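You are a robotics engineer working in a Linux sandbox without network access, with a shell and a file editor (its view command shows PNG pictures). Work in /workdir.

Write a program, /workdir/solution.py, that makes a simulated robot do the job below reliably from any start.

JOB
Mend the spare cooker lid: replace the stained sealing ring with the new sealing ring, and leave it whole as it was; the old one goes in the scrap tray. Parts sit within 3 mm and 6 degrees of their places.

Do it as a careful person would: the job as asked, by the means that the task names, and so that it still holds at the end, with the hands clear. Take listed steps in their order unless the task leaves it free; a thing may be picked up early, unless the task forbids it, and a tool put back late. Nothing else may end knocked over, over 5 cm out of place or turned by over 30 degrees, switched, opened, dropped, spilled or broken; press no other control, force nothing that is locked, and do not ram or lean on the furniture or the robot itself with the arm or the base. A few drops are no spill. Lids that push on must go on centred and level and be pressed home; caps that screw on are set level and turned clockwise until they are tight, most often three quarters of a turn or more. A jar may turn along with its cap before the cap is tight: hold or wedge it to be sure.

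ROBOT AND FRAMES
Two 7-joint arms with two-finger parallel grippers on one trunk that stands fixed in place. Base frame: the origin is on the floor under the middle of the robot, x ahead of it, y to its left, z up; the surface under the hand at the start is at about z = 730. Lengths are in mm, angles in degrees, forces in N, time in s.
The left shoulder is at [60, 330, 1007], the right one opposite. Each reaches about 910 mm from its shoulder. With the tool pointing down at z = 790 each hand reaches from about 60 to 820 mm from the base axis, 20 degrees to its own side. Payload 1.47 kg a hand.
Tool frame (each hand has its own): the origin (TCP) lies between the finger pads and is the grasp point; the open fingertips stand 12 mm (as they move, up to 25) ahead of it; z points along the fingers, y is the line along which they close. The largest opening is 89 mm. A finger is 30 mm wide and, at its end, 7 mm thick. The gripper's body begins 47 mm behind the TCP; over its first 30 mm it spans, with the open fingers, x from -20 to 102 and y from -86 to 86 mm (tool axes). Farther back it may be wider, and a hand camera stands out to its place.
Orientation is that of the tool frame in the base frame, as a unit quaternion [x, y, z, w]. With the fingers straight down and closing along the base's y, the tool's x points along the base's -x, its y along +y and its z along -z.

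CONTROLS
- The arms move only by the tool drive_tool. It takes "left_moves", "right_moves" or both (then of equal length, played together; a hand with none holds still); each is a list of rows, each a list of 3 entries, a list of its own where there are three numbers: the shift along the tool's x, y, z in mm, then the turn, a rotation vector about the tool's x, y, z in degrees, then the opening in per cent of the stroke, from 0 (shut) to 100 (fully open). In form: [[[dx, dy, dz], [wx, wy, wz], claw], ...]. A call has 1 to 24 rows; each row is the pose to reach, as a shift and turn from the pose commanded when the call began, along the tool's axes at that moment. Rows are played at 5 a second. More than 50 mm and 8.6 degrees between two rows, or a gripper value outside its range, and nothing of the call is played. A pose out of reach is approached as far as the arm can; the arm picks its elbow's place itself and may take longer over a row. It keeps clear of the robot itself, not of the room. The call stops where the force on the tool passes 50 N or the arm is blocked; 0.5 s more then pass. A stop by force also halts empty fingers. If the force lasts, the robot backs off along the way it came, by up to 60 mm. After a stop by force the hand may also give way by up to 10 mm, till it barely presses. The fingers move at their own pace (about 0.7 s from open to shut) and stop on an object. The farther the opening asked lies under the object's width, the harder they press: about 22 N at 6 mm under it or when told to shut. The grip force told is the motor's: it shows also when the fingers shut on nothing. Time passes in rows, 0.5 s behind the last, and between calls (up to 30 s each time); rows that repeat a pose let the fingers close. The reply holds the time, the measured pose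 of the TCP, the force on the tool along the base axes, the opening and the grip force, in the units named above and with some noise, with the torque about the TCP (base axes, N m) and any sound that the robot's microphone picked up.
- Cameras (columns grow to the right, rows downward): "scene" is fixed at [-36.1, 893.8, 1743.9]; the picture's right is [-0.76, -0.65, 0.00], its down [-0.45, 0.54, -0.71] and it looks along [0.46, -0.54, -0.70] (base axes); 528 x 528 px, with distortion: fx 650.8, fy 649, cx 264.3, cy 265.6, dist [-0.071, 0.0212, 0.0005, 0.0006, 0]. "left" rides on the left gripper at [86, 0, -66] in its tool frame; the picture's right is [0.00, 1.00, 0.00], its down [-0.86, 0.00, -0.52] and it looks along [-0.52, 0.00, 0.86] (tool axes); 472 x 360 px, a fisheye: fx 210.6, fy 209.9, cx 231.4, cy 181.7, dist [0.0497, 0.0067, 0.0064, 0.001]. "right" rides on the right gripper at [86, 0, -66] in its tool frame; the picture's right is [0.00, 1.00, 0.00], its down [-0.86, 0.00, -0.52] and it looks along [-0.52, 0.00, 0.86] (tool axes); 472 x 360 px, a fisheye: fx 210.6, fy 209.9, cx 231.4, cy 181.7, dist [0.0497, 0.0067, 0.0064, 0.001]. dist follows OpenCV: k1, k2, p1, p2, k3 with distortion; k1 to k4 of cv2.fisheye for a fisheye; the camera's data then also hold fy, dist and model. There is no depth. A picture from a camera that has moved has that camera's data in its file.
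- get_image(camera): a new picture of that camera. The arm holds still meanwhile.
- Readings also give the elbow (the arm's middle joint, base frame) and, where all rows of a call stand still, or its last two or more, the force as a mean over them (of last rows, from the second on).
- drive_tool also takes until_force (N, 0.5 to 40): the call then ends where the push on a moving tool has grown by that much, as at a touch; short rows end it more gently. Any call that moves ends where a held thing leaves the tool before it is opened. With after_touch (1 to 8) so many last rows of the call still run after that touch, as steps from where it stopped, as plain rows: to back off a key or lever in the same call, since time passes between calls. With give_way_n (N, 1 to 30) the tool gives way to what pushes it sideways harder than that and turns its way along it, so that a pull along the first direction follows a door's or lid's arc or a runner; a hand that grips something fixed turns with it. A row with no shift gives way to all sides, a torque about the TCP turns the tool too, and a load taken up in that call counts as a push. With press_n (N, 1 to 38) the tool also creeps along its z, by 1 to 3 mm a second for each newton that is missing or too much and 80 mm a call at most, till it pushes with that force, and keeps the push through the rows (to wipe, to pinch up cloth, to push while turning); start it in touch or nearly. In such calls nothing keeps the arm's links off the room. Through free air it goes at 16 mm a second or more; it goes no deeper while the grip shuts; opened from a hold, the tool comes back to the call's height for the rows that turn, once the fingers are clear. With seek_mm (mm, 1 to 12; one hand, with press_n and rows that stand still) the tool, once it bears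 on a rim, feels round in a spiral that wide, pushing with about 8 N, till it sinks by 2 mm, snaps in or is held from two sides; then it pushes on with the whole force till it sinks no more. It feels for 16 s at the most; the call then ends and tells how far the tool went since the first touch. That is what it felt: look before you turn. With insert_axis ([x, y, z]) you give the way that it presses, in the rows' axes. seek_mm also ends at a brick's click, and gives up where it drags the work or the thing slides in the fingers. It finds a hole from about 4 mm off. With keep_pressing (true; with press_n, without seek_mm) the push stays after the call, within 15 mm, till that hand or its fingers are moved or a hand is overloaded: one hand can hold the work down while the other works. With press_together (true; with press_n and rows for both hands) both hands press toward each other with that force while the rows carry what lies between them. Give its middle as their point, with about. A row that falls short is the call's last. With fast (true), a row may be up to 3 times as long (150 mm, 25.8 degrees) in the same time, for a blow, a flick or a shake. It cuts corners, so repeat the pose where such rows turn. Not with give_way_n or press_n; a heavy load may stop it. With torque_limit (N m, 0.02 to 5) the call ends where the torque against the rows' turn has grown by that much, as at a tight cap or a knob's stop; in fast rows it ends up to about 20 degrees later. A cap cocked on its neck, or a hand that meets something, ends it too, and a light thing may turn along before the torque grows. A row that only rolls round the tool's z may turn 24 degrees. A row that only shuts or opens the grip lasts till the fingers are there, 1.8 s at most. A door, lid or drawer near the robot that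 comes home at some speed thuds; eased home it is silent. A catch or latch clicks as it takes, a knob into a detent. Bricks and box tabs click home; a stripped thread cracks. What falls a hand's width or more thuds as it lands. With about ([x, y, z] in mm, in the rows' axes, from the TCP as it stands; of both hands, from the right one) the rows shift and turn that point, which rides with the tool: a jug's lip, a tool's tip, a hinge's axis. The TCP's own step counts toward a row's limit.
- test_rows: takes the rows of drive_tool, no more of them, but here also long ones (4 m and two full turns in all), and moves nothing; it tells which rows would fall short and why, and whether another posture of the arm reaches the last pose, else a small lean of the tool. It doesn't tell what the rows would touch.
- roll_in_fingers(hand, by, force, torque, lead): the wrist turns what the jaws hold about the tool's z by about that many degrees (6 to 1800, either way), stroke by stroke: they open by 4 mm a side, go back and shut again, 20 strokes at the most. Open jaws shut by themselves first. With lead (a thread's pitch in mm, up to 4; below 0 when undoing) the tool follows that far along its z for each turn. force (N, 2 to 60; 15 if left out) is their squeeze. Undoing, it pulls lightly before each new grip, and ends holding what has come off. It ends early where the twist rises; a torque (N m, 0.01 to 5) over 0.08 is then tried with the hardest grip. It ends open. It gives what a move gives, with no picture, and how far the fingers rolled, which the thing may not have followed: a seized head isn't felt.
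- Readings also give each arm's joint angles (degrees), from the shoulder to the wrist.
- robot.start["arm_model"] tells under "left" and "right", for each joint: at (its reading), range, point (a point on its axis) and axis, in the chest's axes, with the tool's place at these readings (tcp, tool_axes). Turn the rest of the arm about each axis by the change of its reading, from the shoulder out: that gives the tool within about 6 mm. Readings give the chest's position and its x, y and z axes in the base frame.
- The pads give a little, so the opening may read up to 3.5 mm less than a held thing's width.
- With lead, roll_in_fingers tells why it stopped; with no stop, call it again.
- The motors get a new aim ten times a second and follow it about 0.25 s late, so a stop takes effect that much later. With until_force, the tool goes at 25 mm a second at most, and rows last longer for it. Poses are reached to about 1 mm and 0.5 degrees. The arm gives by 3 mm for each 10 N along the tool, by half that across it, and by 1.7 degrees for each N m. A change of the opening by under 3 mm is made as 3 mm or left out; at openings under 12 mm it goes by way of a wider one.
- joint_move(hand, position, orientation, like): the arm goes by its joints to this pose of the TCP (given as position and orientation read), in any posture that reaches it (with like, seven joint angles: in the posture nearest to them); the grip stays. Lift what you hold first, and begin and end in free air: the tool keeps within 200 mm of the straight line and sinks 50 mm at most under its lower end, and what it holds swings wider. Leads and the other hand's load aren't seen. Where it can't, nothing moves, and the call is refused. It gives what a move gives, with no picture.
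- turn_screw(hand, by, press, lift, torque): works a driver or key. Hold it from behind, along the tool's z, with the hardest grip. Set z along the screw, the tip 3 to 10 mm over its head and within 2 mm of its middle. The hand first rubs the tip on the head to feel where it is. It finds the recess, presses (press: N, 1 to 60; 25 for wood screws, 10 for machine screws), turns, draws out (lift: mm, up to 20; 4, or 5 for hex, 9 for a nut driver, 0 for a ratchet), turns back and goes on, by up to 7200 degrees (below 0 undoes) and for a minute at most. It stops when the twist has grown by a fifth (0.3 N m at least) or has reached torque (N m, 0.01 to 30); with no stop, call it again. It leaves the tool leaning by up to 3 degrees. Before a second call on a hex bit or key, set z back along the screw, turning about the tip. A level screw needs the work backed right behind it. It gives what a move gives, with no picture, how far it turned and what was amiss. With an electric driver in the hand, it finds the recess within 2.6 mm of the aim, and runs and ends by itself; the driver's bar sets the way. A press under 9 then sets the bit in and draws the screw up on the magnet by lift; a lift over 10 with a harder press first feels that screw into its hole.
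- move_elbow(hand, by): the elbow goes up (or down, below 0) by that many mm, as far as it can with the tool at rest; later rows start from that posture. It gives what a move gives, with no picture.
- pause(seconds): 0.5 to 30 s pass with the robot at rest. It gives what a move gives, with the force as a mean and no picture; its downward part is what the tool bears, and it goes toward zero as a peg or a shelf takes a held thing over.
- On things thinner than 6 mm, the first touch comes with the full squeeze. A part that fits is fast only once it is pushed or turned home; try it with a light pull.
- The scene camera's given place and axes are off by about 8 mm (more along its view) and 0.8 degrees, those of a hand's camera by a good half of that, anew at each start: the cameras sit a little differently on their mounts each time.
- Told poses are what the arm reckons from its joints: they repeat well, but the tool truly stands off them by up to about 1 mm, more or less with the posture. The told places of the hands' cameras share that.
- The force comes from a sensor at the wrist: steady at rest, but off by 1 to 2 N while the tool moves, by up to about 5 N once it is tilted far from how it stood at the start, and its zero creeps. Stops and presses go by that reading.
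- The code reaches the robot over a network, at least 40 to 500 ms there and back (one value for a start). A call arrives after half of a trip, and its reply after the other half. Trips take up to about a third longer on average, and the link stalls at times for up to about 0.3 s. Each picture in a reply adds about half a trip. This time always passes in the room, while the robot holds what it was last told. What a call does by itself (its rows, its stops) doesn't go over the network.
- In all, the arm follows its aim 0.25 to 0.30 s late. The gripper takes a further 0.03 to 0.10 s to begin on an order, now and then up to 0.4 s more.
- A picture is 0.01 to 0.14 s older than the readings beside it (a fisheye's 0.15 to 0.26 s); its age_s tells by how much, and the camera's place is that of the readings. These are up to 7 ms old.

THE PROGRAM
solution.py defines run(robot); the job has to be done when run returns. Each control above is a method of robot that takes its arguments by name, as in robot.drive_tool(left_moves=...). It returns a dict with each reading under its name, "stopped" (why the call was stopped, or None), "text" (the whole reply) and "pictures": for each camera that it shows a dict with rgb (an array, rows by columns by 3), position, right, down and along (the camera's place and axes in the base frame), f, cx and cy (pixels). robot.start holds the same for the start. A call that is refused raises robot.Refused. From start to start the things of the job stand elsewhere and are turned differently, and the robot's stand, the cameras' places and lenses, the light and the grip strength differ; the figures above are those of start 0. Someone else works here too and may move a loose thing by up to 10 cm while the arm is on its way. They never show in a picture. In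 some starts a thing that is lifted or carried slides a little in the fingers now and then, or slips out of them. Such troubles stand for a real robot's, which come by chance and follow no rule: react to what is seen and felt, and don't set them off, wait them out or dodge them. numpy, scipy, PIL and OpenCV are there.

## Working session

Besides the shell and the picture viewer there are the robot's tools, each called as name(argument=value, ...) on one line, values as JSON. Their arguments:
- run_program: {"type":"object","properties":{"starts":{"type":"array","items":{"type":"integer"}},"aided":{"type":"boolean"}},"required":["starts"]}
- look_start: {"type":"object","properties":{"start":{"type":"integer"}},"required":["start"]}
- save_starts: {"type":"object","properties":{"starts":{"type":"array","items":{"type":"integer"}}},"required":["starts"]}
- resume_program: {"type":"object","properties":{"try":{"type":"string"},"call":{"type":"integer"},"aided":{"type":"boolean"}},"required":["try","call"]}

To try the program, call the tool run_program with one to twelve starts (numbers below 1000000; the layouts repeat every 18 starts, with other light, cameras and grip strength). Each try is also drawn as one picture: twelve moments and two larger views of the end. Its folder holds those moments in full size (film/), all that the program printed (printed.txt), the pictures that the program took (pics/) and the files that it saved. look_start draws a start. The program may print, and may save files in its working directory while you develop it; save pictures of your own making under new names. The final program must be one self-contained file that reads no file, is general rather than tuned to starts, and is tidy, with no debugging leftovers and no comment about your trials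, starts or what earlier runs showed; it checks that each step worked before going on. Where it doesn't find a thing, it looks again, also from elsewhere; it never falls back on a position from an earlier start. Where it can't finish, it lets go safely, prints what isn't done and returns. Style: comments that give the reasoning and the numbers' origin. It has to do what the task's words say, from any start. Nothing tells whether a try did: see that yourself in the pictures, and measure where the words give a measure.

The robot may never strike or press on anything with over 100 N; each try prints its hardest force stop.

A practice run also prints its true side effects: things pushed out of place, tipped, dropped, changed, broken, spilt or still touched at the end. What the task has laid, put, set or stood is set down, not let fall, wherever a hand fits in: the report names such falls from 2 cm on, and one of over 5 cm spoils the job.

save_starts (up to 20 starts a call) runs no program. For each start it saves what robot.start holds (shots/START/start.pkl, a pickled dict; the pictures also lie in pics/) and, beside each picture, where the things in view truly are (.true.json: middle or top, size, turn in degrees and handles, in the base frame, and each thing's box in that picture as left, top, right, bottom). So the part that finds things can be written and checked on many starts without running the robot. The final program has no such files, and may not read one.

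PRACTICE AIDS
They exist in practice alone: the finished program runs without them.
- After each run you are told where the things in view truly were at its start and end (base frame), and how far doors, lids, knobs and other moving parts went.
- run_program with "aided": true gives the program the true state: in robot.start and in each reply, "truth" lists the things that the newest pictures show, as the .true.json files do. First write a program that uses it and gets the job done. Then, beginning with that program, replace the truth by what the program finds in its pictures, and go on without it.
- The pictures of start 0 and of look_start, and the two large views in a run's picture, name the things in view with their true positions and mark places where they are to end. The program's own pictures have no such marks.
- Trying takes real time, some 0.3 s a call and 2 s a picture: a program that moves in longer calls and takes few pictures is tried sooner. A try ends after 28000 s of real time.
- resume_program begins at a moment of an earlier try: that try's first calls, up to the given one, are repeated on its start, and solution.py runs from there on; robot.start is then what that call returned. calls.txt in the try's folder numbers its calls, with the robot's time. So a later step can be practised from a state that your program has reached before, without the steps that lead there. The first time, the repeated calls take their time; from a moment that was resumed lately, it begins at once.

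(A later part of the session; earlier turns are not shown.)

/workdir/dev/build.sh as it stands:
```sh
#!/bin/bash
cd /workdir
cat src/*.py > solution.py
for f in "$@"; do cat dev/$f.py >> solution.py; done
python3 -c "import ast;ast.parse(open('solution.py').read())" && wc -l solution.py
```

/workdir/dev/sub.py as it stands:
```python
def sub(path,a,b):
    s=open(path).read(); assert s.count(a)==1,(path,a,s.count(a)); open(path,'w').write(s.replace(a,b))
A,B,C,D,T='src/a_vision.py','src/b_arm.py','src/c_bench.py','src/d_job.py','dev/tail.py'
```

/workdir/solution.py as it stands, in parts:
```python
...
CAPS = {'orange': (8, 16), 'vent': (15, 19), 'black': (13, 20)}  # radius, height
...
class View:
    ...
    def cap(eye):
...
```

```bash
cd /workdir; sed -n 1,380p src/d_job.py
```

```text
# ---------------------------------------------------------------------------------------------------------------
# Recognising a thing near a guessed place
# ---------------------------------------------------------------------------------------------------------------
# The share of an outline that must lie on edges: between what a right fit gets and what one 4 mm off gets.
SURE = {'lid': 0.6, 'tray': 0.55, 'old': 0.45, 'new': 0.5, 'plate': 0.6, 'black': 0.55, 'vent': 0.55, 'orange': 0.55}
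FAINT = 0.38  # will do for a cap that is expected, or stands on an end: mirrorings can hide half its outline
FLAT = [5, 5, 0, 0, 0, 0]  # spread of a fit for a round thing that lies on a known level
FREE = [6, 6, 6, 5, 5, 0]  # and for one that may be tilted


def recognise_lid(bench, views, guess):
    """The rim gives its place; it is then turned to where the orange cap, or its red pin, shows."""
    T = fit(views, outline('lid'), pose(guess), [20, 20, 0, 0, 0, 0], 24)
    colour, z = ('orange', 88) if 'orange' in bench.seated else ('ruby', 84)
    marks = np.array([apply(spun(T, angle), [*FLOAT, z]) for angle in range(360)])
    score = sum(v.sample(cv2.GaussianBlur(v.like(colour) * v.clear, (0, 0), 2), v.project(marks)) for v in views)
    T, sure = best_fit(views, bench.lid_outline(), [spun(T, score.argmax())], [5, 5, 5, 0, 0, 4], [6], 0.6)
    return levelled(T, bench.table), sure


def recognise_tray(bench, views, guess):
    starts = [spun(pose(guess), angle) for angle in range(0, 90, 15)]
    T, sure = best_fit(views, outline('tray'), starts, [20, 20, 3, 0, 0, 15], [24], 0.6)
    return levelled(T, bench.table), sure


def recognise_disc(name, views, guess):
    """A ring or the plate: level if that fits about as well, or else leaning on something."""
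    shape = outline(name)
    T, sure = best_fit(views, shape, [pose(guess)], [20, 20, 3, 0, 0, 0], [6, 16], 0.6)
    if sure < 0.85:
        leaning = pose(guess), 0
        for shift, angle, reach in ((0, 22, 24), (9, 0, 6)):  # the second round frees a fit caught on a wrong edge
            starts = [nudged(leaning[0], np.r_[shift * way, angle * way]) for way in (0 * UP, *circle(6))]
            leaning = best_fit(views, shape, starts, [25, 25, 25, 15, 15, 0], [reach], 0.6)
        if leaning[1] > sure + 0.1 and (tilt(leaning[0]) > 2 or abs(leaning[0][2, 3] - guess[2]) > 9):
            T, sure = leaning
    if name == 'plate':
        T = best_spin(views, plate_holes, T, range(360))
    return T, sure


def restings(name, place):
    """Poses of a cap at a place: on an end, and on its side in eight directions."""
    r, h = CAPS[name]
    return [pose(place)] + [pose(place + r * UP, turn(90 * way)) @ pose(-h / 2 * UP) for way in circle(16)[:8]]


def recognise_cap(name, views, guess):
    """A cap on a level, or else lodged askew on something; which end is the open one is left to be seen."""
    T, sure = best_fit(views, outline(name), restings(name, guess), [8, 8, 0, 0, 0, 12], [9], 0.6)
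    if len(views) > 1 and sure < 0.8:
        starts = [pose(middle(name, T) - sunk * UP, turn(angle * way)) @ pose(-CAPS[name][1] / 2 * UP)
                  for sunk in (0, 8) for angle in (30, 60, 90) for way in circle(10)]
        askew = best_fit(views, outline(name), starts, [8, 8, 6, 15, 15, 15], [9], 0.6)
        if askew[1] > sure + 0.12:
            T, sure = askew
    return reversed_cap(name, T) if tilt(T) > 135 else T, sure


def recognise(bench, name, views, guess):
    """Pose of a thing that stands near a guessed place, and the share of its outline that the views bear out."""
    if name not in SEATS:
        return (recognise_lid if name == 'lid' else recognise_tray)(bench, views, guess)
    T, sure = (recognise_cap if name in CAPS else recognise_disc)(name, views, guess)
    if name in CAPS and bench.distance(middle(name, T)) < 2 and apart(T, bench.seat(name)) > 4:
        return T, 0.0  # inside another body: the plate's hub or a piece of a ring looks much like a cap
    if tilt(T) < 0.01 and abs(T[2, 3] - bench.table) < 3:
        T = levelled(T, bench.table)
    return T, sure


def strays(bench, name, views):
    """What may be a cap that fell on the lid: its share, its pose and its level, the likeliest first.

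    Colour is no guide on bare metal, so all places are tried: on the plate, and in the gutter round the ring.
    Of the many poses on its side, only those with most edges near them are worth a fit."""
    shape, span = outline(name), range(-108, 109, 9)
    places = np.vstack([[(x, y, 77) for x in span for y in span if math.hypot(x, y) < 100], 110 * circle(72) + 65 * UP])
    starts = [(T, place[2]) for place in apply(bench.loose['lid'], places) for T in restings(name, place)]
    edgy = [np.inf if tilt(T) < 1 else sum(f[3].sum() for f in edges(views, shape, T, 4)) for T, _ in starts]
    fits = [(*best_fit(views, shape, [starts[i][0]], [8, 8, 1, 0, 0, 12], [9], 0.6)[::-1], starts[i][1])
            for i in np.argsort(edgy)[-len(places) - 150:]]
    return sorted((each for each in fits if each[0] > 0.3 and bench.distance(middle(name, each[1])) > 2),
                  key=lambda each: -each[0])


def reversed_cap(name, T):
    return T @ pose(CAPS[name][1] * UP, turn([180, 0, 0]))


# ---------------------------------------------------------------------------------------------------------------
# Ways to move a part. Moves are: grips (tool poses in the part's frame), for each goal and grip the tool's pose
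# at the goal, and for each goal and grip a cost.
# ---------------------------------------------------------------------------------------------------------------
def spins(T):
    """Goals at T in every turn about its axis, for a round part; keeping its turn is liked best."""
    return [(spun(T, angle), 0.4 * (angle != 0) + abs(angle) / 150) for angle in range(-170, 190, 10)]


def moves(name, goals):
    """Moves that take an upright part from above, to goals of (pose, cost).

    The fingertips' lowest corner stays 4 mm over a cap's underside, 3 mm over the plate's sheet, and 9.5 mm over
    a ring's underside, which is just above the wall that the ring sits around. A ring is taken by its own wall. A
    cap that stands close to something is taken 11 off the fingers' middle, so that they don't stand out past it."""
    low = 4 if name in CAPS else 9.5 if name in RINGS else 6
    offsets = [(0, 0), (11, 0), (-11, 0)] if name in CAPS else [(0, 94), (0, -94)] if name in RINGS else [(0, 0)]
    top, grips, costs = SOLIDS[name][-1][3], [], []
    for lean in (0, 5, -5) if name in RINGS else (0, 4, 8, 12, 16, 22, -10, -20):
        tip = low + 15 * abs(math.sin(math.radians(lean)))
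        for heading in range(0, 360, 10):
            axes = aimed(heading, lean)
            at = (tip + top) / 2 * UP - axes[:, 2] * (fingertip(WIDTH[name]) - (top - tip) / 2 / -axes[2, 2])
            for x, y in offsets:
                grips.append(pose(at + turn(heading * UP) @ [x, y, 0], axes))
                costs.append(abs(lean) / (4 if name in RINGS else 10) + 4 * (x != 0))
    grips = np.array(grips)
    return grips, np.array([T @ grips for T, _ in goals]), np.array([cost + np.array(costs) for _, cost in goals])


def tipping_stations(bench, arms, name):
    """Places and headings at which a hand that leans in can take a cap, and their costs."""
    parking = bench.parking_costs(name)[::8, ::8]
    spots, parking = GROUND[::8, ::8][np.isfinite(parking)] + bench.table * UP, parking[np.isfinite(parking)]
    stations = np.array([pose(spot, turn(heading * UP)) for spot in spots for heading in range(0, 360, 15)])
    body = (stations @ [45, 0, 0, 1])[:, :3]  # the hand's body reaches 108 round this point, lower than the lid is
    room = np.minimum(np.linalg.norm((body - bench.loose['lid'][:3, 3])[:, :2], axis=1) - 120,
                      lookup(bench.headroom, body))
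    strain = np.min([sum(arm.strain(stations @ pose(60 * UP, aimed(0, lean))) for lean in (-10, 55))
                     for arm in arms], 0)
    costs = np.repeat(parking, 24) + 6 * ramp(room, 130, 95) + strain
    best = np.argsort(costs)[:150]
    return stations[best], costs[best]


def tipping_moves(bench, arms, name):
    """Moves that tip a fallen cap a quarter turn toward upright.

    Between leaning in by 10 and out by 55, the hand turns it by 65 degrees. That is past the 32 to 58 at which
    these caps topple, so it settles on its next face. Where no such grip fits, it is first laid at a station,
    with its top pointing along the station's heading."""
    T, (r, h) = bench.loose[name], CAPS[name]
    lying, toward = on_side(T), azimuth(T[:3, 2])
    stations, station_costs = tipping_stations(bench, arms, name)
    # A cap that is as high as it is wide can also be taken by its ends.
    turns = range(0, 360, 90 if h == 2 * r else 180) if lying else range(0, 360, 20)
    grips, ends, costs = [], [], []
    # In the lid's gutter, only a corner of each finger fits: they then take it aside, and spare more over its bed.
    for angle, lean, aside, spare in itertools.product(turns, (-10, 4, 12, 20, 28), (0, 9, -9, 14, -14), (2, 4, 6, 8)):
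        axes, tips = aimed(toward + angle, lean), lean < 0 and not (lying and angle)
        ahead = (r if lying else h / 2) - spare - 15 * abs(math.sin(math.radians(lean)))
        if ahead + 12 * abs(math.sin(math.radians(lean))) < 3:  # the pads must reach past its middle
            continue
        grip = inv(T) @ pose(middle(name, T) + axes @ [aside, 0, ahead - fingertip(2 * r)], axes)
        end = pose(axes=aimed(angle * lying, 55 if tips else lean))
        lowest = min(apply(end, hand_points(2 * r))[:, 2].min() - 1.5,
                     apply(end @ inv(grip), lumps(name)[0])[:, 2].min())
        end[:3, 3] = -middle(name, end @ inv(grip)) * [1, 1, 0] - lowest * UP
        grips.append(grip)
        ends.append(stations @ end)
        costs.append(station_costs + 8 * (not tips) + 9 * (aside != 0) + spare)
    return np.array(grips), np.stack(ends, 1), np.stack(costs, 1)


# ---------------------------------------------------------------------------------------------------------------
# The job
# ---------------------------------------------------------------------------------------------------------------
class Job:
    def __init__(self, robot):
        self.bench, self.arms = Bench(), [Arm(robot, 'left'), Arm(robot, 'right')]
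        self.arm = None      # the arm at work; the other one rests
        self.held = None     # name of the part in its hand
        self.hold = None     # and the part's pose in the tool's frame
        self.lost = {}       # name: last known pose, of the things that have to be searched for
        self.tops = {}       # cap: the arm that felt its top while it was still clicked on, and the height

    # --- Moving about ---------------------------------------------------------------------------------------------
    def use(self, arm):
        if self.arm not in (None, arm):
            self.retire()
        self.arm = arm

    def retire(self):
        arm = self.arm
        try:
            self.travel(arm.rest, STROKE)
        except Mishap:  # from high up, a move by the joints clears the lid; lower down, the hand feels its way out
            if arm.tool[2, 3] < self.bench.table + 220:
                arm.feel(pose(80 * unit((arm.rest - arm.aim)[:3, 3])) @ arm.aim, 3, 4)
                raise
        arm.unwind()
        self.arm = None

    def arm_for(self, point):
        """The nearer arm; the one at work if it is nearly as near."""
        return min(self.arms, key=lambda a: np.linalg.norm(point[:2] - a.shoulder[:2]) - 30 * (a is self.arm))

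    def travel(self, goal, opening=None):
        """Go to a pose. A hand that leans far drags the elbow about, so it leans and rights itself on the spot."""
        for T in (self.arm.aim, goal):
            if leans_far(T):
                self.hop(pose(T[:3, 3] + 20 * UP, aimed(self.arm.bearing(T) + self.arm.twist(T))))
        self.hop(goal, opening)

    def hop(self, goal, opening=None):
        """Up, across and down, no higher than it takes, as height costs reach.

        A long way passes 25 over all that is known, and so over any flat part that was moved meanwhile."""
        arm = self.arm
        points = [hand_points(arm.width), hand_points(arm.width if opening is None else opening)]
        if self.held:
            points.append(apply(self.hold, np.vstack(lumps(self.held))))
        margin = 25 if np.linalg.norm((goal - arm.aim)[:2, 3]) > 70 else 8
        for height in min(arm.aim[2, 3], goal[2, 3]) + np.arange(0, 240, 6):
            start, end = (raised(T, max(0, height - T[2, 3])) for T in (arm.aim, goal))
            start, end = (arm.reachable(T, T[:3, 3], 634) for T in (start, end))
            path = np.array([start] + arm.line(start, end, 12))
            if self.bench.distance(apply(path, np.vstack(points)), but=[self.held]).min() > margin:
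                break
        if opening is not None:
            if height > arm.aim[2, 3] and opening > arm.opening:
                arm.go(start, step=40)  # the fingers open only once they are clear
            arm.opening = opening
        self.carry(start, end, goal, step=20 if self.held else 40)

    def carry(self, *goals, step):
        try:
            self.arm.go(*goals, step=step)
        finally:
            self.check_held()

    def check_held(self):
        if self.held and abs(self.arm.width - WIDTH[self.held]) > 5.5:  # the pads give by up to 3.5 mm
            name, self.held = self.held, None
            self.lost[name] = self.arm.tool @ self.hold
            self.arm.jaws(WIDTH[name] + 9)  # a cap that was squeezed up behind the pads must not ride along
            raise Mishap('it is not in the hand')

    def peek(self, point, height, twist=0):
        """A picture of a point from about that high over it."""
        arm, bench, point = self.arm, self.bench, np.array(point, float)
        inward = bench.loose.get('lid', pose([600, 0, 0]))[:2, 3] - [100, 0]
        for _ in range(40):
            heading = arm.bearing(pose(point)) + twist
            # The camera looks back by 31 degrees, and the fingers fill the picture's lower part.
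            T = pose(point + turn(heading * UP) @ [0.3 * height - 86, 0, height - 66], aimed(heading))
            T = arm.reachable(T, point, 612)
            hand = apply(T, hand_points(STROKE))
            if bench.distance(hand).min() < 25:
                height += 10
            elif lookup(bench.headroom, hand).min() < 20 or arm.strain(T) > 0.8 + (twist / 90) ** 2:
                point[:2] += 10 * unit(inward - point[:2])  # the lens is wide enough to look from aside
            else:
                break
        self.travel(T, STROKE)
        return arm.look()

    # --- Finding things -------------------------------------------------------------------------------------------
    def unhidden(self, view, name):
        """The view without the part in the hand and the things that stand as high as the named one, or higher."""
        bench = self.bench
        level = bench.table + 5 if name == 'lid' else bench.loose[name][2, 3] - 2
        hiding = {other: T for other, T in bench.loose.items()
                  if other != name and T[2, 3] + 8 * (other == 'lid') > level}
        if self.held:
            hiding[self.held] = view.tool @ self.hold
        return view.without(hiding)

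    def confirm(self, name, view):
        """Refit a thing near where it is thought to be, and return the fit. What isn't there is forgotten."""
        name = 'lid' if name in self.bench.seated else name
        before = self.bench.loose[name]
        shape = self.bench.lid_outline() if name == 'lid' else whole_plate if name == 'plate' else outline(name)
        level = tilt(before) < 0.01
        # The tool's told height is off by a millimetre or two with the posture; a big thing's size shows that.
        spread = FLAT[:5] if name in CAPS else [5, 5, 1, 0, 0] if level else FREE[:5]
        spread.append(3 * (name in ('lid', 'tray', 'plate') or on_side(before)))
        T, sure = best_fit([self.unhidden(view, name)], shape, [before], spread, (4, 12))
        if sure < (FAINT if name in CAPS else SURE[name]) or (level and abs(T[2, 3] - before[2, 3]) > 5):
            self.forget(name)
            raise Mishap(f'the {TITLES[name]} is not where it was')
        self.bench.loose[name] = levelled(T, before[2, 3]) if level else T
        return T

    def forget(self, name):
        """Have a thing searched for; till then it is still avoided where it was."""
        for each in (name, 'lid') if name in self.bench.seated else (name,):
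            self.lost[each] = self.bench.things()[each]

    def candidates(self, name, view):
        """What may be the thing in one view from afar, the likeliest first: its share, its pose and its level."""
        found = [(*recognise(self.bench, name, [view], guess)[::-1], guess[2])
                 for guess in self.bench.guesses(name, view)]
        return sorted((each for each in found if each[0] > 0.3), key=lambda each: -each[0])

    def examine(self, name, T, level):
        """Look at a candidate closely from three sides. True if it is the thing, which is then known."""
        bench, point = self.bench, middle(name, T)
        self.use(self.arm_for(point))
        twists = (0,) if name == 'lid' else (-75, 0, 75)  # views agree only once the lid has calibrated them
        views = [self.peek(point, 130 if name in CAPS else 250, twist) for twist in twists]
        T, sure = recognise(bench, name, views, np.array([*point[:2], level]))
        if sure < (FAINT if name in CAPS and tilt(T) < 1 else SURE[name]):
            return False
        if name in SEATS and apart(T, bench.seat(name)) < 3 and tilt(T) < 3:
            bench.seated.add(name)
            return True
        bench.loose[name] = T
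        if name in CAPS:
            bench.loose[name] = self.right_way_round(name, T, views)
        return True

    def right_way_round(self, name, T, views):
        """A cap's pose, or that with its ends swapped.

        From above, the bore shows as a spot a quarter as bright as the face. Of a cap on its side, neither end
        shows from here: its top is taken to point as it last did, or else away, till the gripping hand sees it."""
        if tilt(T) < 45:
            wrong = hollowness(views, name, reversed_cap(name, T)) > 0.4
        else:
            wrong = T[:3, 2] @ (self.lost.get(name, pose())[:3, 2] + [0.3, 0, 0]) < 0
        return reversed_cap(name, T) if wrong else T

    def sightings(self, name):
        """What may be a thing: near where it was last seen, then (a cap) on the lid, then all over the table."""
        places = [np.array([x, y, self.bench.table]) for x in (620, 400) for y in (110, -110, 330, -330)]
        if name in self.lost:
            last = np.array([*self.lost[name][:2, 3], self.bench.table])
            places = [last] + sorted(places, key=lambda place: np.linalg.norm(place - last))
        for place in places:
            self.use(self.arm_for(place))
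            yield from self.candidates(name, self.peek(place, 300))[:2]
            if name in CAPS and place is places[0]:
                centre = apply(self.bench.loose['lid'], SEATS['plate'])
                self.use(self.arm_for(centre))
                yield from strays(self.bench, name, [self.peek(centre, 165, twist) for twist in (-75, 0, 75)])[:1]

    def search(self, name):
        if name != 'lid':
            self.bench.remove(name)
        for _, T, level in self.sightings(name):
            with contextlib.suppress(Mishap):  # a candidate that the arm can't get near is passed over
                if self.examine(name, T, level):
                    self.lost.pop(name, None)
                    return
        raise GiveUp(f'the {TITLES[name]} is nowhere to be seen')

    def find(self, *names):
        for name in names:
            if name in self.lost or name not in self.bench.things():
                self.search(name)

    def take_stock(self):
        """See that all loose things lie where they did, as someone may have moved one."""
        self.use(None)  # from rest, the arm comes back in a fresh posture
        for name, T in list(self.bench.loose.items()):
            self.use(self.arm_for(T[:3, 3]))
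            with contextlib.suppress(Mishap):
                self.confirm(name, self.peek(middle(name, T), 200))
        self.find('lid', *self.lost)

    def inspect_lid(self):
        """A look at the lid from straight above, by the arm at work."""
        view = self.peek(apply(self.bench.loose['lid'], [0, 0, 77]), 165)
        self.confirm('lid', view)
        return view

    # --- Getting ready --------------------------------------------------------------------------------------------
    def survey(self):
        """Find the lid, measure both cameras' mounts on it, and map the table."""
        bench = self.bench
        self.spot('lid')
        for arm in self.arms:
            arm.unwind()
        self.arm = None
        self.find('lid')
        main = self.arm_for(bench.loose['lid'][:3, 3])
```

```bash
cd /workdir; sed -n 381,741p src/d_job.py
```

```text
        views = {arm: self.calibrate(arm) for arm in sorted(self.arms, key=lambda arm: arm is main)}
        # Level views can't tell a higher lid from a lower camera; one touch of the retaining cap settles that.
        bench.table = self.feel_top('black') - SEATS['black'][2] - CAPS['black'][1]
        bench.loose['lid'] = levelled(bench.loose['lid'], bench.table)
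        for arm in views:
            self.remount(arm, views[arm], 4)
            arm.first_view.camera = arm.first_view.tool @ arm.mount
        self.spot('new')
        self.spot('tray')
        for names in ((), ('new', 'tray')):  # the map keeps a search off the walls, and is better for what it finds
            self.find(*names)
            bench.chart([view for arm in views for view in (arm.first_view, *views[arm])])

    def spot(self, name):
        """Take a thing's place from the pictures of the start, or at least a hint where to search for it."""
        seen = [each for arm in self.arms for each in self.candidates(name, arm.first_view)]
        if seen and name not in self.bench.loose:
            sure, T, _ = max(seen, key=lambda each: each[0])
            known = self.bench.loose if sure >= SURE[name] else self.lost
            known[name] = levelled(T, self.bench.table)

    def calibrate(self, arm):
        """Pictures of the lid: turning the hand shows the camera's place, rising its slant, going aside its turn."""
        self.use(arm)
        views, across = [], turn(arm.bearing(self.bench.loose['lid']) * UP) @ [0, 1, 0]
        for twist, height, aside in ((0, 220, 0), (90, 160, 0), (0, 145, 80), (0, 145, -80), (-90, 160, 0)):
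            views.append(self.peek(apply(self.bench.loose['lid'], [0, 0, 77]) + aside * across, height, twist))
            sure = self.remount(arm, views, 16)
        if sure < SURE['lid']:
            self.forget('lid')
            raise Mishap('the pictures of the lid disagree')
        return views

    def remount(self, arm, views, reach):
        shape = joined(self.bench.lid_outline(), lambda eye: [hoop(94.2, 77, 120, 'metal')])
        for view in views:
            view.camera = view.tool @ arm.mount
        lid = fit(views, shape, self.bench.loose['lid'], [8, 8, 0, 0, 0, 4], reach, remount=True)
        self.bench.loose['lid'], arm.mount = lid, inv(views[0].tool) @ views[0].camera
        return share(views, shape, lid)

    def feel_top(self, name, force=0):
        """Height of a seated cap's top, felt with the shut fingertips, after they have pressed it with force."""
        arm, top = self.arm, apply(self.bench.seat(name), [0, 0, CAPS[name][1]])
        for lean in (0, 4, 8, 12, 16, 22):
            axes, tip = aimed(arm.bearing(pose(top)), lean), [-13 if lean else 0, 0, fingertip(0)]  # its lowest edge
            T = pose(top - axes @ tip, axes)
            if arm.stretch(raised(T, 20)) < 620:
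                break
        self.travel(raised(T, 14), 0)
        arm.go(raised(T, 6), step=4)
        if not arm.feel(raised(T, -10), 2, 1):
            self.forget(name)
            raise Mishap(f'the {TITLES[name]} is not there to be felt')
        if force:
            arm.push(force)
            return self.feel_top(name)
        return apply(arm.tool, tip)[2]

    # --- Taking and setting down ----------------------------------------------------------------------------------
    def cramp(self, tools, opening, name):
        """Cost of the open hand's nearness to other things. What it stands over counts only if it is touched."""
        points = apply(tools, hand_points(opening))
        gap, beside = (self.bench.distance(points + lift * UP, but=[name]).min(-1) for lift in (0, 6))
        tall = lookup(self.bench.headroom, points).min(-1)
        return np.where(gap > 0.3, 5 * ramp(beside, 7, 1) + 4 * ramp(tall, 20, 0), np.inf)

    def plan(self, name, grips, ends, costs):
        """Of the moves, the one that suits both its ends best: its arm, grip, opening and goal."""
        sources, openings = self.bench.things()[name] @ grips, WIDTH[name] + np.array([14, 7])
        cramps = np.array([self.cramp(sources, opening, name) for opening in openings]) + [[0], [1.5]]
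        costs = np.array([costs + cramps.min(0) + arm.strain(pose(30 * UP) @ sources)
                          + arm.strain(pose(30 * UP) @ ends) + 0.7 * (arm is not self.arm) for arm in self.arms])
        least, best = np.inf, None
        for index in np.argsort(costs, axis=None)[:600]:
            a, e, g = np.unravel_index(index, costs.shape)
            if costs[a, e, g] >= least:
                break
            cost = costs[a, e, g] + self.cramp(ends[e, g], WIDTH[name] + 9, name)
            if cost < least:
                least = cost
                best = self.arms[a], grips[g], openings[cramps[:, g].argmin()], ends[e, g] @ inv(grips[g])
        if best is None:
            raise GiveUp(f'no hand fits around the {TITLES[name]}')
        return best

    def take(self, name, options):
        """Grip a part for one of the moves and lift it clear. Returns the goal that the grip was chosen for."""
        bench = self.bench
        for _ in range(5):  # a part that has shifted gets a new plan and another look
            arm, grip, opening, goal = self.plan(name, *options)
            self.use(arm)
            planned = bench.things()[name]
            self.travel(backed(planned @ grip, 32 if name in CAPS else 45), opening)
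            view = arm.look()
            self.confirm(name, view)
            T, seated = bench.things()[name], name in bench.seated
            if on_side(T) and hollowness([view], name, reversed_cap(name, T)) > 0.4:
                bench.loose[name] = reversed_cap(name, T)
                raise Mishap('it lies the other way round')
            if apart(T, planned) < 4:
                break
        else:
            raise Mishap('it does not lie still')
        arm.go(backed(T @ grip, 22), step=12)
        arm.feel(T @ grip, 4, 3)
        arrived = apart(arm.tool, T @ grip) < 3
        if arrived:
            arm.jaws(0)
        if not arrived or abs(arm.width - WIDTH[name]) > 5.5:
            self.forget(name)
            self.withdraw(opening)
            raise Mishap('the fingers did not get hold of it')
        self.held, self.hold = name, inv(arm.tool) @ T
        if name in CAPS:
            self.hold[1, 3] = 0  # the jaws centre it
            if seated:
                self.unclick()
        bench.remove(name)
        if seated and name in RINGS:
            # Lifted by one side, it jams where its far side rubs on the lid's wall, which leaves it 2 mm all round.
            inward = unit((T - arm.aim)[:3, 3] * [1, 1, 0])
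            self.carry(*(pose(a * inward + b * UP) @ arm.aim for a, b in ((1, 1), (1.5, 8), (5, 11), (5, 16))), step=2)
        else:
            self.carry(raised(arm.aim, PIN[name] + 6 if seated else 12), step=4)
        if not seated and tilt(T) < 45 and not self.remeasure(arm.look()):
            self.lost[name] = T  # there is no telling how it hangs, so it goes back where it lay
            arm.feel(raised(arm.aim, -16), 2, 1.5)
            self.release()
            raise Mishap('it is not in the hand as planned')
        return goal

    def unclick(self):
        """Draw a cap off its catch, which lets go at about 5 N; a harder pull would lift the lid."""
        arm, start, rest = self.arm, self.arm.tool, self.arm.force[2]
        arm.play(arm.line(start, raised(start, 6), 1) + [raised(start, 6)])
        if rest - arm.force[2] > 4:
            arm.go(start, step=2)
            self.release()
            raise Mishap('it did not come off')

    def withdraw(self, opening):
        self.arm.jaws(opening)
        self.arm.go(backed(self.arm.aim, 14), step=5)
        self.arm.go(backed(self.arm.aim, 20))

    def release(self):
        name, self.held = self.held, None
        self.withdraw(WIDTH[name] + 9)

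    def remeasure(self, view):
        """Refit the part in the hand, where it may have slid. False if the picture doesn't bear out its pose."""
        name, views = self.held, [view.in_tool()]
        if name in CAPS:
            T, sure = best_fit(views, outline(name), [self.hold], [4, 0.2, 0, 0, 0, 0], (3, 9))
            # Seen from this one side, a slide along the fingers looks like one across them.
            if apart(T, self.hold) > 1.8 or sure < FAINT:
                return False
        else:
            pads = pose([0, 0, 22])  # it swivels between them
            starts = [pads @ pose(axes=turn(swivel)) @ inv(pads) @ self.hold
                      for swivel in ([0, 0, 0], *(12 * np.eye(3)), *(-12 * np.eye(3)))]
            T, sure = best_fit(views, outline(name), starts, FREE, (4, 16))
            if name == 'plate':
                T = best_spin(views, plate_holes, T, sorted(range(-30, 31), key=abs))
                T, sure = best_fit(views, whole_plate, [T], [1] * 6, [3])
            if sure < SURE[name]:
                return False
        self.hold = T
        return True

    def tool_for(self, goal):
        """The tool's pose that brings the held part to the goal."""
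        return goal @ inv(self.hold)

    def set_down(self, goal, holder=None):
        """Lower the held part till it stands, let go, and see that it lies there."""
        name, arm, bench = self.held, self.arm, self.bench
        self.travel(raised(self.tool_for(goal), 34 if holder else 16))
        if name not in CAPS:
            view = arm.look()
            self.remeasure(view)
            if holder:
                before = bench.loose[holder]
                self.confirm(holder, view)
                goal = bench.loose[holder] @ inv(before) @ goal
            self.carry(raised(self.tool_for(goal), 24 if holder else 12), step=8)
        touched = arm.feel(raised(self.tool_for(goal), -12), 2, 1.5)
        self.check_held()
        if not touched or arm.tool[2, 3] - self.tool_for(goal)[2, 3] > 9:
            if holder:
                self.forget(holder)
            else:
                bench.blocked.append((goal, 0))
            self.carry(raised(arm.aim, 20), step=8)
            raise Mishap('it did not come to stand on the level')
        T = arm.tool @ self.hold
        self.release()
        if tilt(goal) < 1:
            bench.loose[name] = levelled(T, goal[2, 3])
            self.confirm(name, arm.look())
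        else:  # a tipped cap has yet to be seen where it settles
            self.lost[name] = T
            self.retire()

    def parking(self, name):
        """Goals on the table; while the plate is still on the lid, the best place is kept for it."""
        bench, arm = self.bench, self.arm if self.held else self.arm_for(self.bench.loose['lid'][:3, 3])
        kept = [(bench.free_spot('plate', arm), 94)] if name != 'plate' and 'plate' in bench.seated else []
        return spins(bench.free_spot(name, arm, kept if 'old' in bench.seated else ()))

    def put_aside(self):
        """Set the part in the hand on the table, so that it can be taken anew."""
        T, goals = self.arm.aim @ self.hold, self.parking(self.held)
        if self.held in CAPS and tilt(T) > 20:  # a fallen cap goes down as it hangs
            drop = apply(T, lumps(self.held)[0])[:, 2].min() - T[2, 3]
            goals = [(raised(S, -drop) @ pose(axes=T[:3, :3]), 0) for S, _ in goals]
        tools = np.array([self.tool_for(S) for S, _ in goals])
        costs = self.arm.strain(tools) + [cost for _, cost in goals]
        costs += np.minimum(self.cramp(tools, WIDTH[self.held] + 9, self.held), 20)
        self.set_down(goals[costs.argmin()][0])

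    # --- The steps ------------------------------------------------------------------------------------------------
    def lay_out(self, name):
        """See that a part lies level on the table, the right way up."""
        for _ in range(8):
            self.find(name)
            T = self.bench.things()[name]
            if tilt(T) < 1 and T[2, 3] < self.bench.table + 1:
                return
            fallen = name in CAPS and tilt(T) > 45
            options = tipping_moves(self.bench, self.arms, name) if fallen else moves(name, self.parking(name))
            self.set_down(self.take(name, options))
        raise GiveUp(f'the {TITLES[name]} could not be set upright')

    def take_off(self, name):
        if name in CAPS and name not in self.tops:
            self.use(self.arm_for(self.bench.loose['lid'][:3, 3]))
            self.tops[name] = self.arm, self.feel_top(name)
        self.lay_out(name)

    def scrap(self, name):
        self.find('tray')
        self.set_down(self.take(name, moves(name, spins(raised(self.bench.loose['tray'], 4)))), holder='tray')

    def put_on(self, name):
        if name not in self.bench.seated:
            self.lay_out(name)
            self.fit_on(name)
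        if not (self.is_clicked(name) if name in CAPS else self.is_seated(name)):
            self.lay_out(name)
            raise Mishap('it was not home')

    def fit_on(self, name):
        """Bring a part over its seat, look at both in one picture, and feel it down."""
        bench = self.bench
        if name not in CAPS:  # a big part hides the lid once it is held over it
            self.use(self.plan(name, *self.seating(name))[0])
            self.inspect_lid()
        place = inv(bench.loose['lid']) @ self.take(name, self.seating(name))
        arm = self.arm
        hover = raised(self.tool_for(bench.loose['lid'] @ place), PIN[name] + (10 if name == 'plate' else 20))
        self.travel(hover @ pose([-16 * (name in CAPS), 0, 0]))  # a cap stands back, or it would hide its pin
        view = arm.look()
        if not self.remeasure(view):
            raise Mishap('it has slid in the hand')
        lid = bench.loose['lid'] if name == 'plate' else self.confirm('lid', view)
        if name in PIN_MARKS:  # the pin itself tells its place better than the lid's middle and turn do
            near, sure = best_fit([self.unhidden(view, 'lid')], PIN_MARKS[name], [lid], [1.2, 1.2, 0, 0, 0, 0], [3])
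            lid = near if sure > 0.6 else lid
        home = self.tool_for(levelled(lid, bench.table) @ place)
        self.carry(raised(home, PIN[name] + 8), raised(home, PIN[name] + 4), step=6)
        arm.feel(raised(home, -5), 2, 1.2)
        # A bore rubs on its pin with a few newtons; what bears more than that stands beside it.
        for attempt in () if name in RINGS else (lambda: arm.push(6), arm.seek):
            if arm.tool[2, 3] - home[2, 3] > 4:
                attempt()
        self.check_held()
        if arm.tool[2, 3] - home[2, 3] > 4:
            self.carry(raised(arm.aim, home[2, 3] + PIN[name] + 18 - arm.aim[2, 3]), step=4)
            raise Mishap('it did not go down on its seat')
        if name in CAPS:
            arm.push(16)  # the catches take at 10 to 14 N; at about 20 a cap slides in the pads
        bench.seated.add(name)
        self.release()

    def seating(self, name):
        seat = self.bench.seat(name)
        return moves(name, [(seat, 0)] if name == 'plate' else spins(seat))

    def is_clicked(self, name):
        """A cap is home when it stands as low as it first did; one that rests on its catch is over 1 mm higher."""
        arm, top = self.tops[name]
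        self.use(arm)
        return any(abs(self.feel_top(name, force) - top + 0.4) < 1 for force in (0, 18, 26))

    def is_seated(self, name):
        """A ring or plate that hangs on something looks larger on that side, and so off the lid's middle."""
        self.use(self.arm or self.arm_for(self.bench.loose['lid'][:3, 3]))
        view, seat = self.inspect_lid(), self.bench.seat(name)
        shape = ring_top(name) if name in RINGS else lambda eye: [hoop(94.2, 3, 120, 'metal')]
        T, sure = best_fit([view], shape, [seat], FLAT, [4])
        if sure < SURE[name] or apart(T, seat) > 2.8:  # the task allows 3
            self.forget(name)
            self.find('lid', name)
        return name in self.bench.seated

    def finish(self, name):
        """A last look at everything, as the stained ring must still be in the tray; then the hands go away."""
        self.take_stock()
        if apart(self.bench.loose[name], self.bench.loose['tray']) > 17:  # it has 10 to spare on each side
            self.scrap(name)
        self.use(None)

    def persist(self, step, name=None):
        """Do a step; after a mishap, free the hand, find what is missing and begin it anew."""
        title = TITLES.get(name, 'survey')
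        for attempt in range(8):
            try:
                if self.held:
                    self.put_aside()
                if name is None:
                    return step()
                if attempt in (3, 6):
                    self.take_stock()
                self.find('lid', name)
                return step(name)
            except Mishap as mishap:
                print(f'{title}: {mishap}; trying again')
        raise GiveUp(f'the {title} kept going wrong')

    def let_go(self):
        """Lower the held part onto whatever is under it, and open the fingers."""
        if self.arm.feel(raised(self.arm.aim, self.bench.table - self.arm.aim[2, 3]), 2, 1.5):
            self.release()

    def leave(self):
        """Put down what is held, on the table if that works, and take the empty hand away."""
        for action in (self.put_aside, self.let_go, self.retire):
            if self.arm and bool(self.held) != (action == self.retire):
                try:
                    action()
                except (Mishap, GiveUp) as trouble:
                    print('While leaving off:', trouble)


def run(robot):
    job = Job(robot)
    steps = [('find the lid', job.survey, None)]
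    steps += [(f'take off the {TITLES[name]}', job.take_off, name) for name in ('orange', 'vent', 'black', 'plate')]
    steps += [('scrap the stained ring', job.scrap, 'old')]
    steps += [(f'put on the {TITLES[name]}', job.put_on, name) for name in ('new', 'plate', 'black', 'vent', 'orange')]
    steps += [('look it all over', job.finish, 'old')]
    for index, (_, step, name) in enumerate(steps):
        try:
            job.persist(step, name)
        except Exception as reason:  # a GiveUp as a rule; but whatever it is, nothing may stay in the hand
            job.leave()
            print(f'Stopped: {reason}. Not done:', ', '.join(words for words, _, _ in steps[index:]))
            return
    print('The lid has its new ring and is whole again; the stained ring is in the scrap tray.')
```

```bash
cd /workdir; cat dev/tail.py; ls runs/034_start61 | head -30; grep -n "vent" runs/034_start61/log.txt | head -80
```

```text
# ======================= development harness (not part of the final program) =======================
import pickle as _pk, sys as _sys, time as _tm
_SH={'new sealing ring':'new','liner plate':'plate','liner retaining cap':'black','vent shield':'vent','float valve cap':'orange','stained sealing ring':'old','spare cooker lid':'lid','scrap':'tray'}
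_T={}; _N=[0]; _J=[None]; _HOOK=[]
def _say(*a): print(*a,file=open('log.txt','a'))
def _upd(g):
    ch=[]
    for t in g.get('truth',[]):
        if t['name'] in _SH:
            k=_SH[t['name']]; v=(list(t.get('centre',t.get('top'))),t['yaw'],t.get('tilt',0))
            if _T.get(k)!=v: ch.append(f"{k}:{','.join(str(int(x)) for x in v[0])}/{int(v[1])}/{v[2]}")
            _T[k]=v
    return ' '.join(ch)
def _who():
    f=_sys._getframe(2); n=[]
    while f:
        if f.f_code.co_name not in ('call','_call','_look','play','go','persist','lay_out','find','<genexpr>','run','_run','<module>','<listcomp>','<dictcomp>','carry','w') and 'self' in f.f_locals and isinstance(f.f_locals['self'],(Job,Arm)): n.append(f.f_code.co_name)
        f=f.f_back
    return n
def _f(a,d=1): return ','.join(f'{x:.{d}f}' for x in np.ravel(a))
_oc=Arm.call
Arm.splay=property(lambda s:abs((s.reading[s.side+'_elbow']-s.shoulder)@unit(np.cross(backed(s.tool,247)[:3,3]-s.shoulder,UP))))
def _call(s,control,**kw):
    r=_oc(s,control,**kw); _N[0]+=1; l=s.reading
    extra=[x for x in l['text'].split('\n') if not x.startswith(('left_','right_','chest','clock','left joints','right joints','stopped'))]
    j=l[s.side+'_joint angles']
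    _say(f"{_N[0]} {l['clock']:.0f}s {s.side[0]} {'<'.join(_who()[:2])} p={_f(s.tool[:3,3])} f={_f(s.force)} w={s.width} t={tilt(s.tool@pose(axes=FLIP)):.0f} j7={j[6]:.0f} ey={l[s.side+'_elbow'][1]:.0f} sp={s.splay:.0f}{' ELBOW' if control=='move_elbow' else ''} {(r or '').split(';')[0].replace('the force on the tool changed by as much as was asked','TOUCH').replace('stopped in ','')} {' '.join(extra)} {_upd(l)}"+(f' J={j}' if control=='joint_move' else ''))
    return r
Arm.call=_call
def _look(s):
    g=s.robot.get_image(camera=s.side); _N[0]+=1; w=_who(); J=_J[0]
    _say(_N[0],'pic','<'.join(w[:3]),_upd(g),g.get('text','') if 'heard' in g.get('text','') else '')
    _pk.dump(dict(pictures=g['pictures'],truth=dict(_T),p=s.tool[:3,3],R=s.tool[:3,:3],w=s.width,side=s.side,mount=s.mount,things=J.bench.things(),held=J.held,hold=J.hold,seated=set(J.bench.seated),table=J.bench.table),open(f"{_N[0]:03d}_{'_'.join(w[:2])}.pkl",'wb'))
    return View(g['pictures'][s.side],s.tool,s.mount,s.width)
Arm.look=_look
_BOT={'lid':57,'orange':8,'vent':9.7,'black':10,'plate':10,'new':8,'old':8,'tray':4}
def _err(k,T):
    if k not in _T: return _f(T[:3,3])
    return f"err={_f(apply(T,[0,0,_BOT[k]])-_T[k][0])} dyaw={wrap(math.degrees(math.atan2(T[1,0],T[0,0]))-90-_T[k][1]):.1f} tilt={tilt(T):.1f}/{_T[k][2]}"
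_osh=share; _Q=[0]
def share(*a,**k):
    _Q[0]=_osh(*a,**k); return _Q[0]
def _wrap(cls,name,after):
    o=getattr(cls,name)
    def w(s,*a,**k):
        try: r=o(s,*a,**k)
        except Mishap as e: _say('   !',name,a[:1] if a and isinstance(a[0],str) else '',e,f'q={_Q[0]:.2f}'); raise
        after(s,r,*a); return r
    setattr(cls,name,w)
def _c(s,r,k,*a): k='lid' if k in s.bench.seated else k; _say('   confirm',k,f'q={_Q[0]:.2f}',_err(k,r))
_wrap(Job,'confirm',_c)
_wrap(Job,'remeasure',lambda s,r,*a:_say('   hold',s.held,r,f'q={_Q[0]:.2f}',_f(s.hold[:3,3]),_err(s.held,s.arm.tool@s.hold)))
_wrap(Job,'remount',lambda s,r,arm,*a:_say('   mount',f'q={r:.2f}',_f(arm.mount[:3,3]),_err('lid',s.bench.loose['lid'])))
_orec=recognise
def recognise(b,k,views,g):
    r=_orec(b,k,views,g)
    if r[1]>.3 or len(views)>1: _say('   recognise',k,len(views),f'q={r[1]:.2f}',_err(k,r[0]))
    return r
_ohol=hollowness
def hollowness(*a): r=_ohol(*a); _say(f'   hollow {r:.2f}'); return r
_obf=best_fit
def best_fit(*a):
    r=_obf(*a)
    if a[1] in PIN_MARKS.values(): _say(f'   pin q={r[1]:.2f}',_f(r[0][:3,3]-a[2][0][:3,3]))
    _Q[0]=r[1]; _Q[1:]=[r[0]]; return r
_wrap(Job,'is_seated',lambda s,r,k:_say('   seated',k,r,f'q={_Q[0]:.2f}',_f(_Q[1][:3,3]-s.bench.seat(k)[:3,3])))
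_wrap(Job,'feel_top',lambda s,r,k,*a:_say('   top',k,f'{r:.2f}',f'proud={r-s.tops[k][1]:.2f}' if k in s.tops else ''))
_wrap(Job,'plan',lambda s,r,k,*a:_say('   plan',k,r[0].side,f'twist={r[0].twist(s.bench.things()[k]@r[1]):.0f}>{r[0].twist(r[3]@r[1]):.0f} lean={tilt(r[1]@pose(axes=FLIP)):.0f} open={r[2]} to={_f(r[3][:3,3],0)}'))
_wrap(Bench,'chart',lambda s,r,*a:_pk.dump((s.room,s.headroom,s.things()),open('chart.bin','wb')))
_oi=Job.__init__
def _init(s,robot): _J[0]=s; _upd(robot.start); _oi(s,robot)
Job.__init__=_init
_print=print
def print(*a,**k):
    _print(*a,**k)
    if 'file' not in k: _say('>>',*a)
005_peek_sightings.pkl
007_peek_examine.pkl
013_peek_calibrate.pkl
015_peek_calibrate.pkl
017_peek_calibrate.pkl
019_peek_calibrate.pkl
021_peek_calibrate.pkl
027_peek_calibrate.pkl
029_peek_calibrate.pkl
032_peek_calibrate.pkl
034_peek_calibrate.pkl
037_peek_calibrate.pkl
046_take_take_off.pkl
058_set_down_take_off.pkl
068_take_take_off.pkl
077_peek_sightings.pkl
080_peek_examine.pkl
083_peek_examine.pkl
086_peek_examine.pkl
088_take_take_off.pkl
106_peek_sightings.pkl
109_peek_examine.pkl
112_peek_examine.pkl
115_peek_examine.pkl
117_take_take_off.pkl
134_peek_sightings.pkl
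137_peek_examine.pkl
140_peek_examine.pkl
143_peek_examine.pkl
147_peek_examine.pkl
98:   top vent 826.83 
99:   plan vent left twist=-14>-9 lean=0 open=44 to=465,90,731
111:72 150s l unclick<take p=650.7,46.2,843.9 f=-0.2,0.1,-0.7 w=29.9 t=0 j7=-10 ey=245 sp=21  heard: pop vent:650,46,823/-90/0
112:73 152s l take<take_off p=650.6,46.1,863.0 f=-0.5,-0.1,-0.7 w=29.9 t=0 j7=-11 ey=246 sp=20   vent:650,46,842/-90/0
113:74 157s l hop<travel p=465.9,89.2,776.2 f=0.0,-0.3,-0.3 w=0.0 t=0 j7=-4 ey=275 sp=22 row 19 (left hand): the held thing left the tool  vent:488,138,741/27/176 orange:516,144,738/-91/0
114:75 158s l jaws<check_held p=465.5,89.5,775.9 f=-0.1,0.0,-0.3 w=38.7 t=0 j7=-4 ey=275 sp=22   vent:489,135,739/28/180
115:>> vent shield: it is not in the hand; trying again
118:   recognise vent 1 q=0.65 err=0.5,-0.5,6.8 dyaw=-70.2 tilt=90.0/180
119:   recognise vent 1 q=0.59 err=13.1,-0.3,6.8 dyaw=-80.6 tilt=90.0/180
120:   recognise vent 1 q=0.62 err=1.8,-0.3,6.8 dyaw=-117.5 tilt=90.0/180
121:   recognise vent 1 q=0.46 err=7.4,19.4,6.8 dyaw=-127.5 tilt=90.0/180
131:   recognise vent 3 q=0.51 err=0.5,0.7,1.5 dyaw=-118.0 tilt=0.0/180
133:   plan vent left twist=54>71 lean=170 open=44 to=434,154,752
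136:   confirm vent q=0.82 err=1.2,1.1,1.1 dyaw=-118.0 tilt=180.0/180
139:91 188s l jaws<take p=493.1,137.9,760.4 f=-0.1,-0.2,-0.4 w=29.9 t=10 j7=44 ey=278 sp=6   vent:489,136,740/28/180
140:92 189s l take<take_off p=492.9,137.9,772.3 f=-0.3,0.0,-0.7 w=29.9 t=10 j7=44 ey=280 sp=6   vent:489,136,751/28/180
141:93 192s l hop<travel p=428.4,148.1,795.9 f=-0.3,-0.2,-0.6 w=29.1 t=0 j7=72 ey=292 sp=1   vent:428,148,775/34/170
142:94 195s l hop<travel p=428.2,148.1,776.2 f=0.7,0.1,0.9 w=29.1 t=55 j7=154 ey=209 sp=11   vent:440,160,764/21/115
143:95 198s l feel<set_down p=428.4,148.2,760.1 f=0.6,0.3,1.0 w=29.1 t=55 j7=156 ey=200 sp=13 row 13 (left hand): TOUCH  vent:440,160,747/21/115
144:96 199s l jaws<withdraw p=428.4,148.2,760.1 f=0.6,0.3,0.8 w=39.3 t=55 j7=156 ey=200 sp=13   vent:435,151,745/-56/86
155:   recognise vent 1 q=0.85 err=1.0,-1.3,0.8 dyaw=-70.0 tilt=90.0/86
156:   recognise vent 1 q=0.46 err=-15.9,6.7,0.8 dyaw=11.1 tilt=90.0/86
166:   recognise vent 3 q=0.67 err=0.6,0.3,0.2 dyaw=-73.0 tilt=84.9/86
167:   plan vent left twist=69>71 lean=75 open=44 to=438,158,742
170:   confirm vent q=0.72 err=0.5,1.0,0.2 dyaw=-73.7 tilt=84.9/86
174:120 240s l jaws<take p=437.2,153.8,759.6 f=0.0,-0.3,-0.4 w=29.6 t=10 j7=56 ey=297 sp=11   vent:435,151,745/-54/86
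175:121 242s l take<take_off p=437.1,153.6,771.8 f=-0.1,-0.5,-1.0 w=29.6 t=10 j7=56 ey=299 sp=10   vent:435,151,757/-54/86
176:122 244s l hop<travel p=432.1,151.9,795.2 f=-0.3,-0.1,-0.2 w=29.6 t=0 j7=72 ey=297 sp=6   vent:431,151,780/-71/76
177:123 247s l hop<travel p=431.7,150.9,774.8 f=0.6,0.2,1.0 w=29.6 t=55 j7=155 ey=217 sp=24   vent:440,159,766/-108/21
178:124 250s l feel<set_down p=431.8,151.9,756.6 f=0.3,0.0,1.3 w=29.6 t=55 j7=157 ey=207 sp=26 row 15 (left hand): TOUCH  vent:440,160,747/-108/21
179:125 252s l jaws<withdraw p=431.8,151.9,756.6 f=0.3,0.0,1.0 w=39.3 t=55 j7=157 ey=207 sp=26   vent:440,160,739/-109/0
189:   recognise vent 1 q=0.83 err=1.2,-0.9,1.5 dyaw=19.0 tilt=0.0/0
190:   recognise vent 1 q=0.83 err=1.3,-0.9,1.5 dyaw=19.0 tilt=0.0/0
191:   recognise vent 1 q=0.85 err=1.4,-0.9,1.5 dyaw=19.0 tilt=0.0/0
192:   recognise vent 1 q=0.37 err=-15.1,6.3,6.8 dyaw=84.6 tilt=90.0/0
194:136 273s l hop<travel p=449.5,205.0,805.0 f=0.1,-0.2,0.0 w=88.9 t=0 j7=-80 ey=310 sp=4   vent:385,125,739/-108/0
202:   recognise vent 3 q=0.01 err=61.2,36.2,6.8 dyaw=5.2 tilt=90.0/0
213:   recognise vent 3 q=0.01 err=62.8,34.9,6.8 dyaw=-40.7 tilt=90.0/0
230:   recognise vent 3 q=0.60 err=347.2,-97.7,72.9 dyaw=-30.1 tilt=81.1/0
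231:   plan vent right twist=1>-7 lean=127 open=44 to=433,153,749
239:   confirm vent q=0.75 err=348.0,-94.5,72.9 dyaw=-35.3 tilt=98.9/0
247:>> vent shield: the fingers did not get hold of it; trying again
250:   recognise vent 1 q=0.36 err=583.1,-513.0,6.8 dyaw=-45.2 tilt=90.0/0
251:   recognise vent 1 q=0.35 err=549.6,-486.3,6.8 dyaw=-12.4 tilt=90.0/0
252:   recognise vent 1 q=0.39 err=544.3,-468.6,6.8 dyaw=-41.9 tilt=90.0/0
259:   recognise vent 3 q=0.00 err=544.1,-468.7,1.5 dyaw=18.0 tilt=0.0/0
268:   recognise vent 3 q=0.00 err=582.9,-513.1,1.5 dyaw=18.0 tilt=0.0/0
286:   recognise vent 3 q=0.51 err=310.3,-57.0,76.2 dyaw=-8.3 tilt=89.5/0
289:   recognise vent 1 q=0.83 err=6.3,-5.0,6.8 dyaw=12.4 tilt=90.0/0
290:   recognise vent 1 q=0.78 err=3.2,0.6,1.5 dyaw=18.0 tilt=0.0/0
291:   recognise vent 1 q=0.65 err=8.5,0.3,6.8 dyaw=-13.2 tilt=90.0/0
292:   recognise vent 1 q=0.47 err=-103.3,-489.1,6.8 dyaw=10.8 tilt=90.0/0
293:   recognise vent 1 q=0.35 err=270.3,-86.6,83.8 dyaw=-39.0 tilt=90.0/0
302:   recognise vent 3 q=0.76 err=1.0,-0.8,1.5 dyaw=18.0 tilt=0.0/0
501:   plan vent left twist=2>-4 lean=0 open=44 to=650,46,808
505:   confirm vent q=0.87 err=1.0,-0.8,1.5 dyaw=18.0 tilt=0.0/0
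508:378 797s l jaws<take p=386.7,124.5,760.0 f=-0.1,0.1,-0.1 w=29.1 t=0 j7=6 ey=289 sp=14   vent:386,125,740/-107/0
509:379 798s l take<fit_on p=386.6,124.8,771.7 f=0.0,0.2,-0.3 w=29.1 t=0 j7=5 ey=292 sp=11   vent:386,125,752/-107/0
511:   hold vent True q=0.92 -1.0,0.0,29.2 err=-0.3,0.3,0.2 dyaw=17.0 tilt=0.0/0
512:381 804s l hop<travel p=636.6,53.5,870.8 f=-0.2,0.5,-0.2 w=29.1 t=0 j7=0 ey=253 sp=22   vent:636,54,851/-107/0
514:   hold vent True q=0.95 -1.0,-0.0,29.2 err=-0.3,0.0,0.3 dyaw=17.0 tilt=0.2/0
517:383 806s l fit_on<put_on p=650.8,45.4,853.9 f=-0.2,0.3,0.4 w=29.1 t=0 j7=-0 ey=245 sp=21   vent:650,46,834/-108/0
518:384 810s l feel<fit_on p=651.0,45.5,838.5 f=0.0,0.8,0.5 w=29.1 t=0 j7=-0 ey=245 sp=22 row 17 (left hand): TOUCH  vent:650,46,818/-108/0
519:385 814s l feel<push p=650.7,45.6,836.8 f=-1.2,1.9,0.5 w=29.1 t=0 j7=0 ey=245 sp=22 row 16 (left hand): TOUCH heard: snap vent:650,46,817/-107/0
532:   top vent 826.95 proud=0.12
552:411 866s r feel<push p=687.7,-50.0,837.5 f=0.5,0.8,0.3 w=15.6 t=5 j7=36 ey=-226 sp=2 row 18 (right hand): TOUCH heard: snap new:648,-11,796/-83/0 plate:650,-10,814/-91/0 black:649,-10,833/-91/0 vent:650,46,817/-108/0 orange:689,-50,815/-90/0 lid:649,-10,787/-91/0
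```

```bash
cd /workdir; cp -r src dev/src_v7; python3 - <<'E'
exec(open('dev/sub.py').read())
sub(D,'''        """What may be a thing: near where it was last seen, then (a cap) on the lid, then all over the table."""
''','''        """What may be a thing: near where it was last seen, then all over the table.

        A cap is also sought on the lid, but only after a second look at the table: it may have been moved while
        the arm came near, and the lid's mirrorings can pass for a cap."""
''')
sub(D,"if name in CAPS and place is places[0]:","if name in CAPS and place is places[1]:")
E
dev/build.sh; awk 'length>120' solution.py; grep -n -i -E "truth|start[0-9]|trial|debug|pickle|open\(" solution.py; python3 -m pyflakes solution.py 2>&1 | head
```

```text
1566 solution.py
python3.13: No module named pyflakes
```

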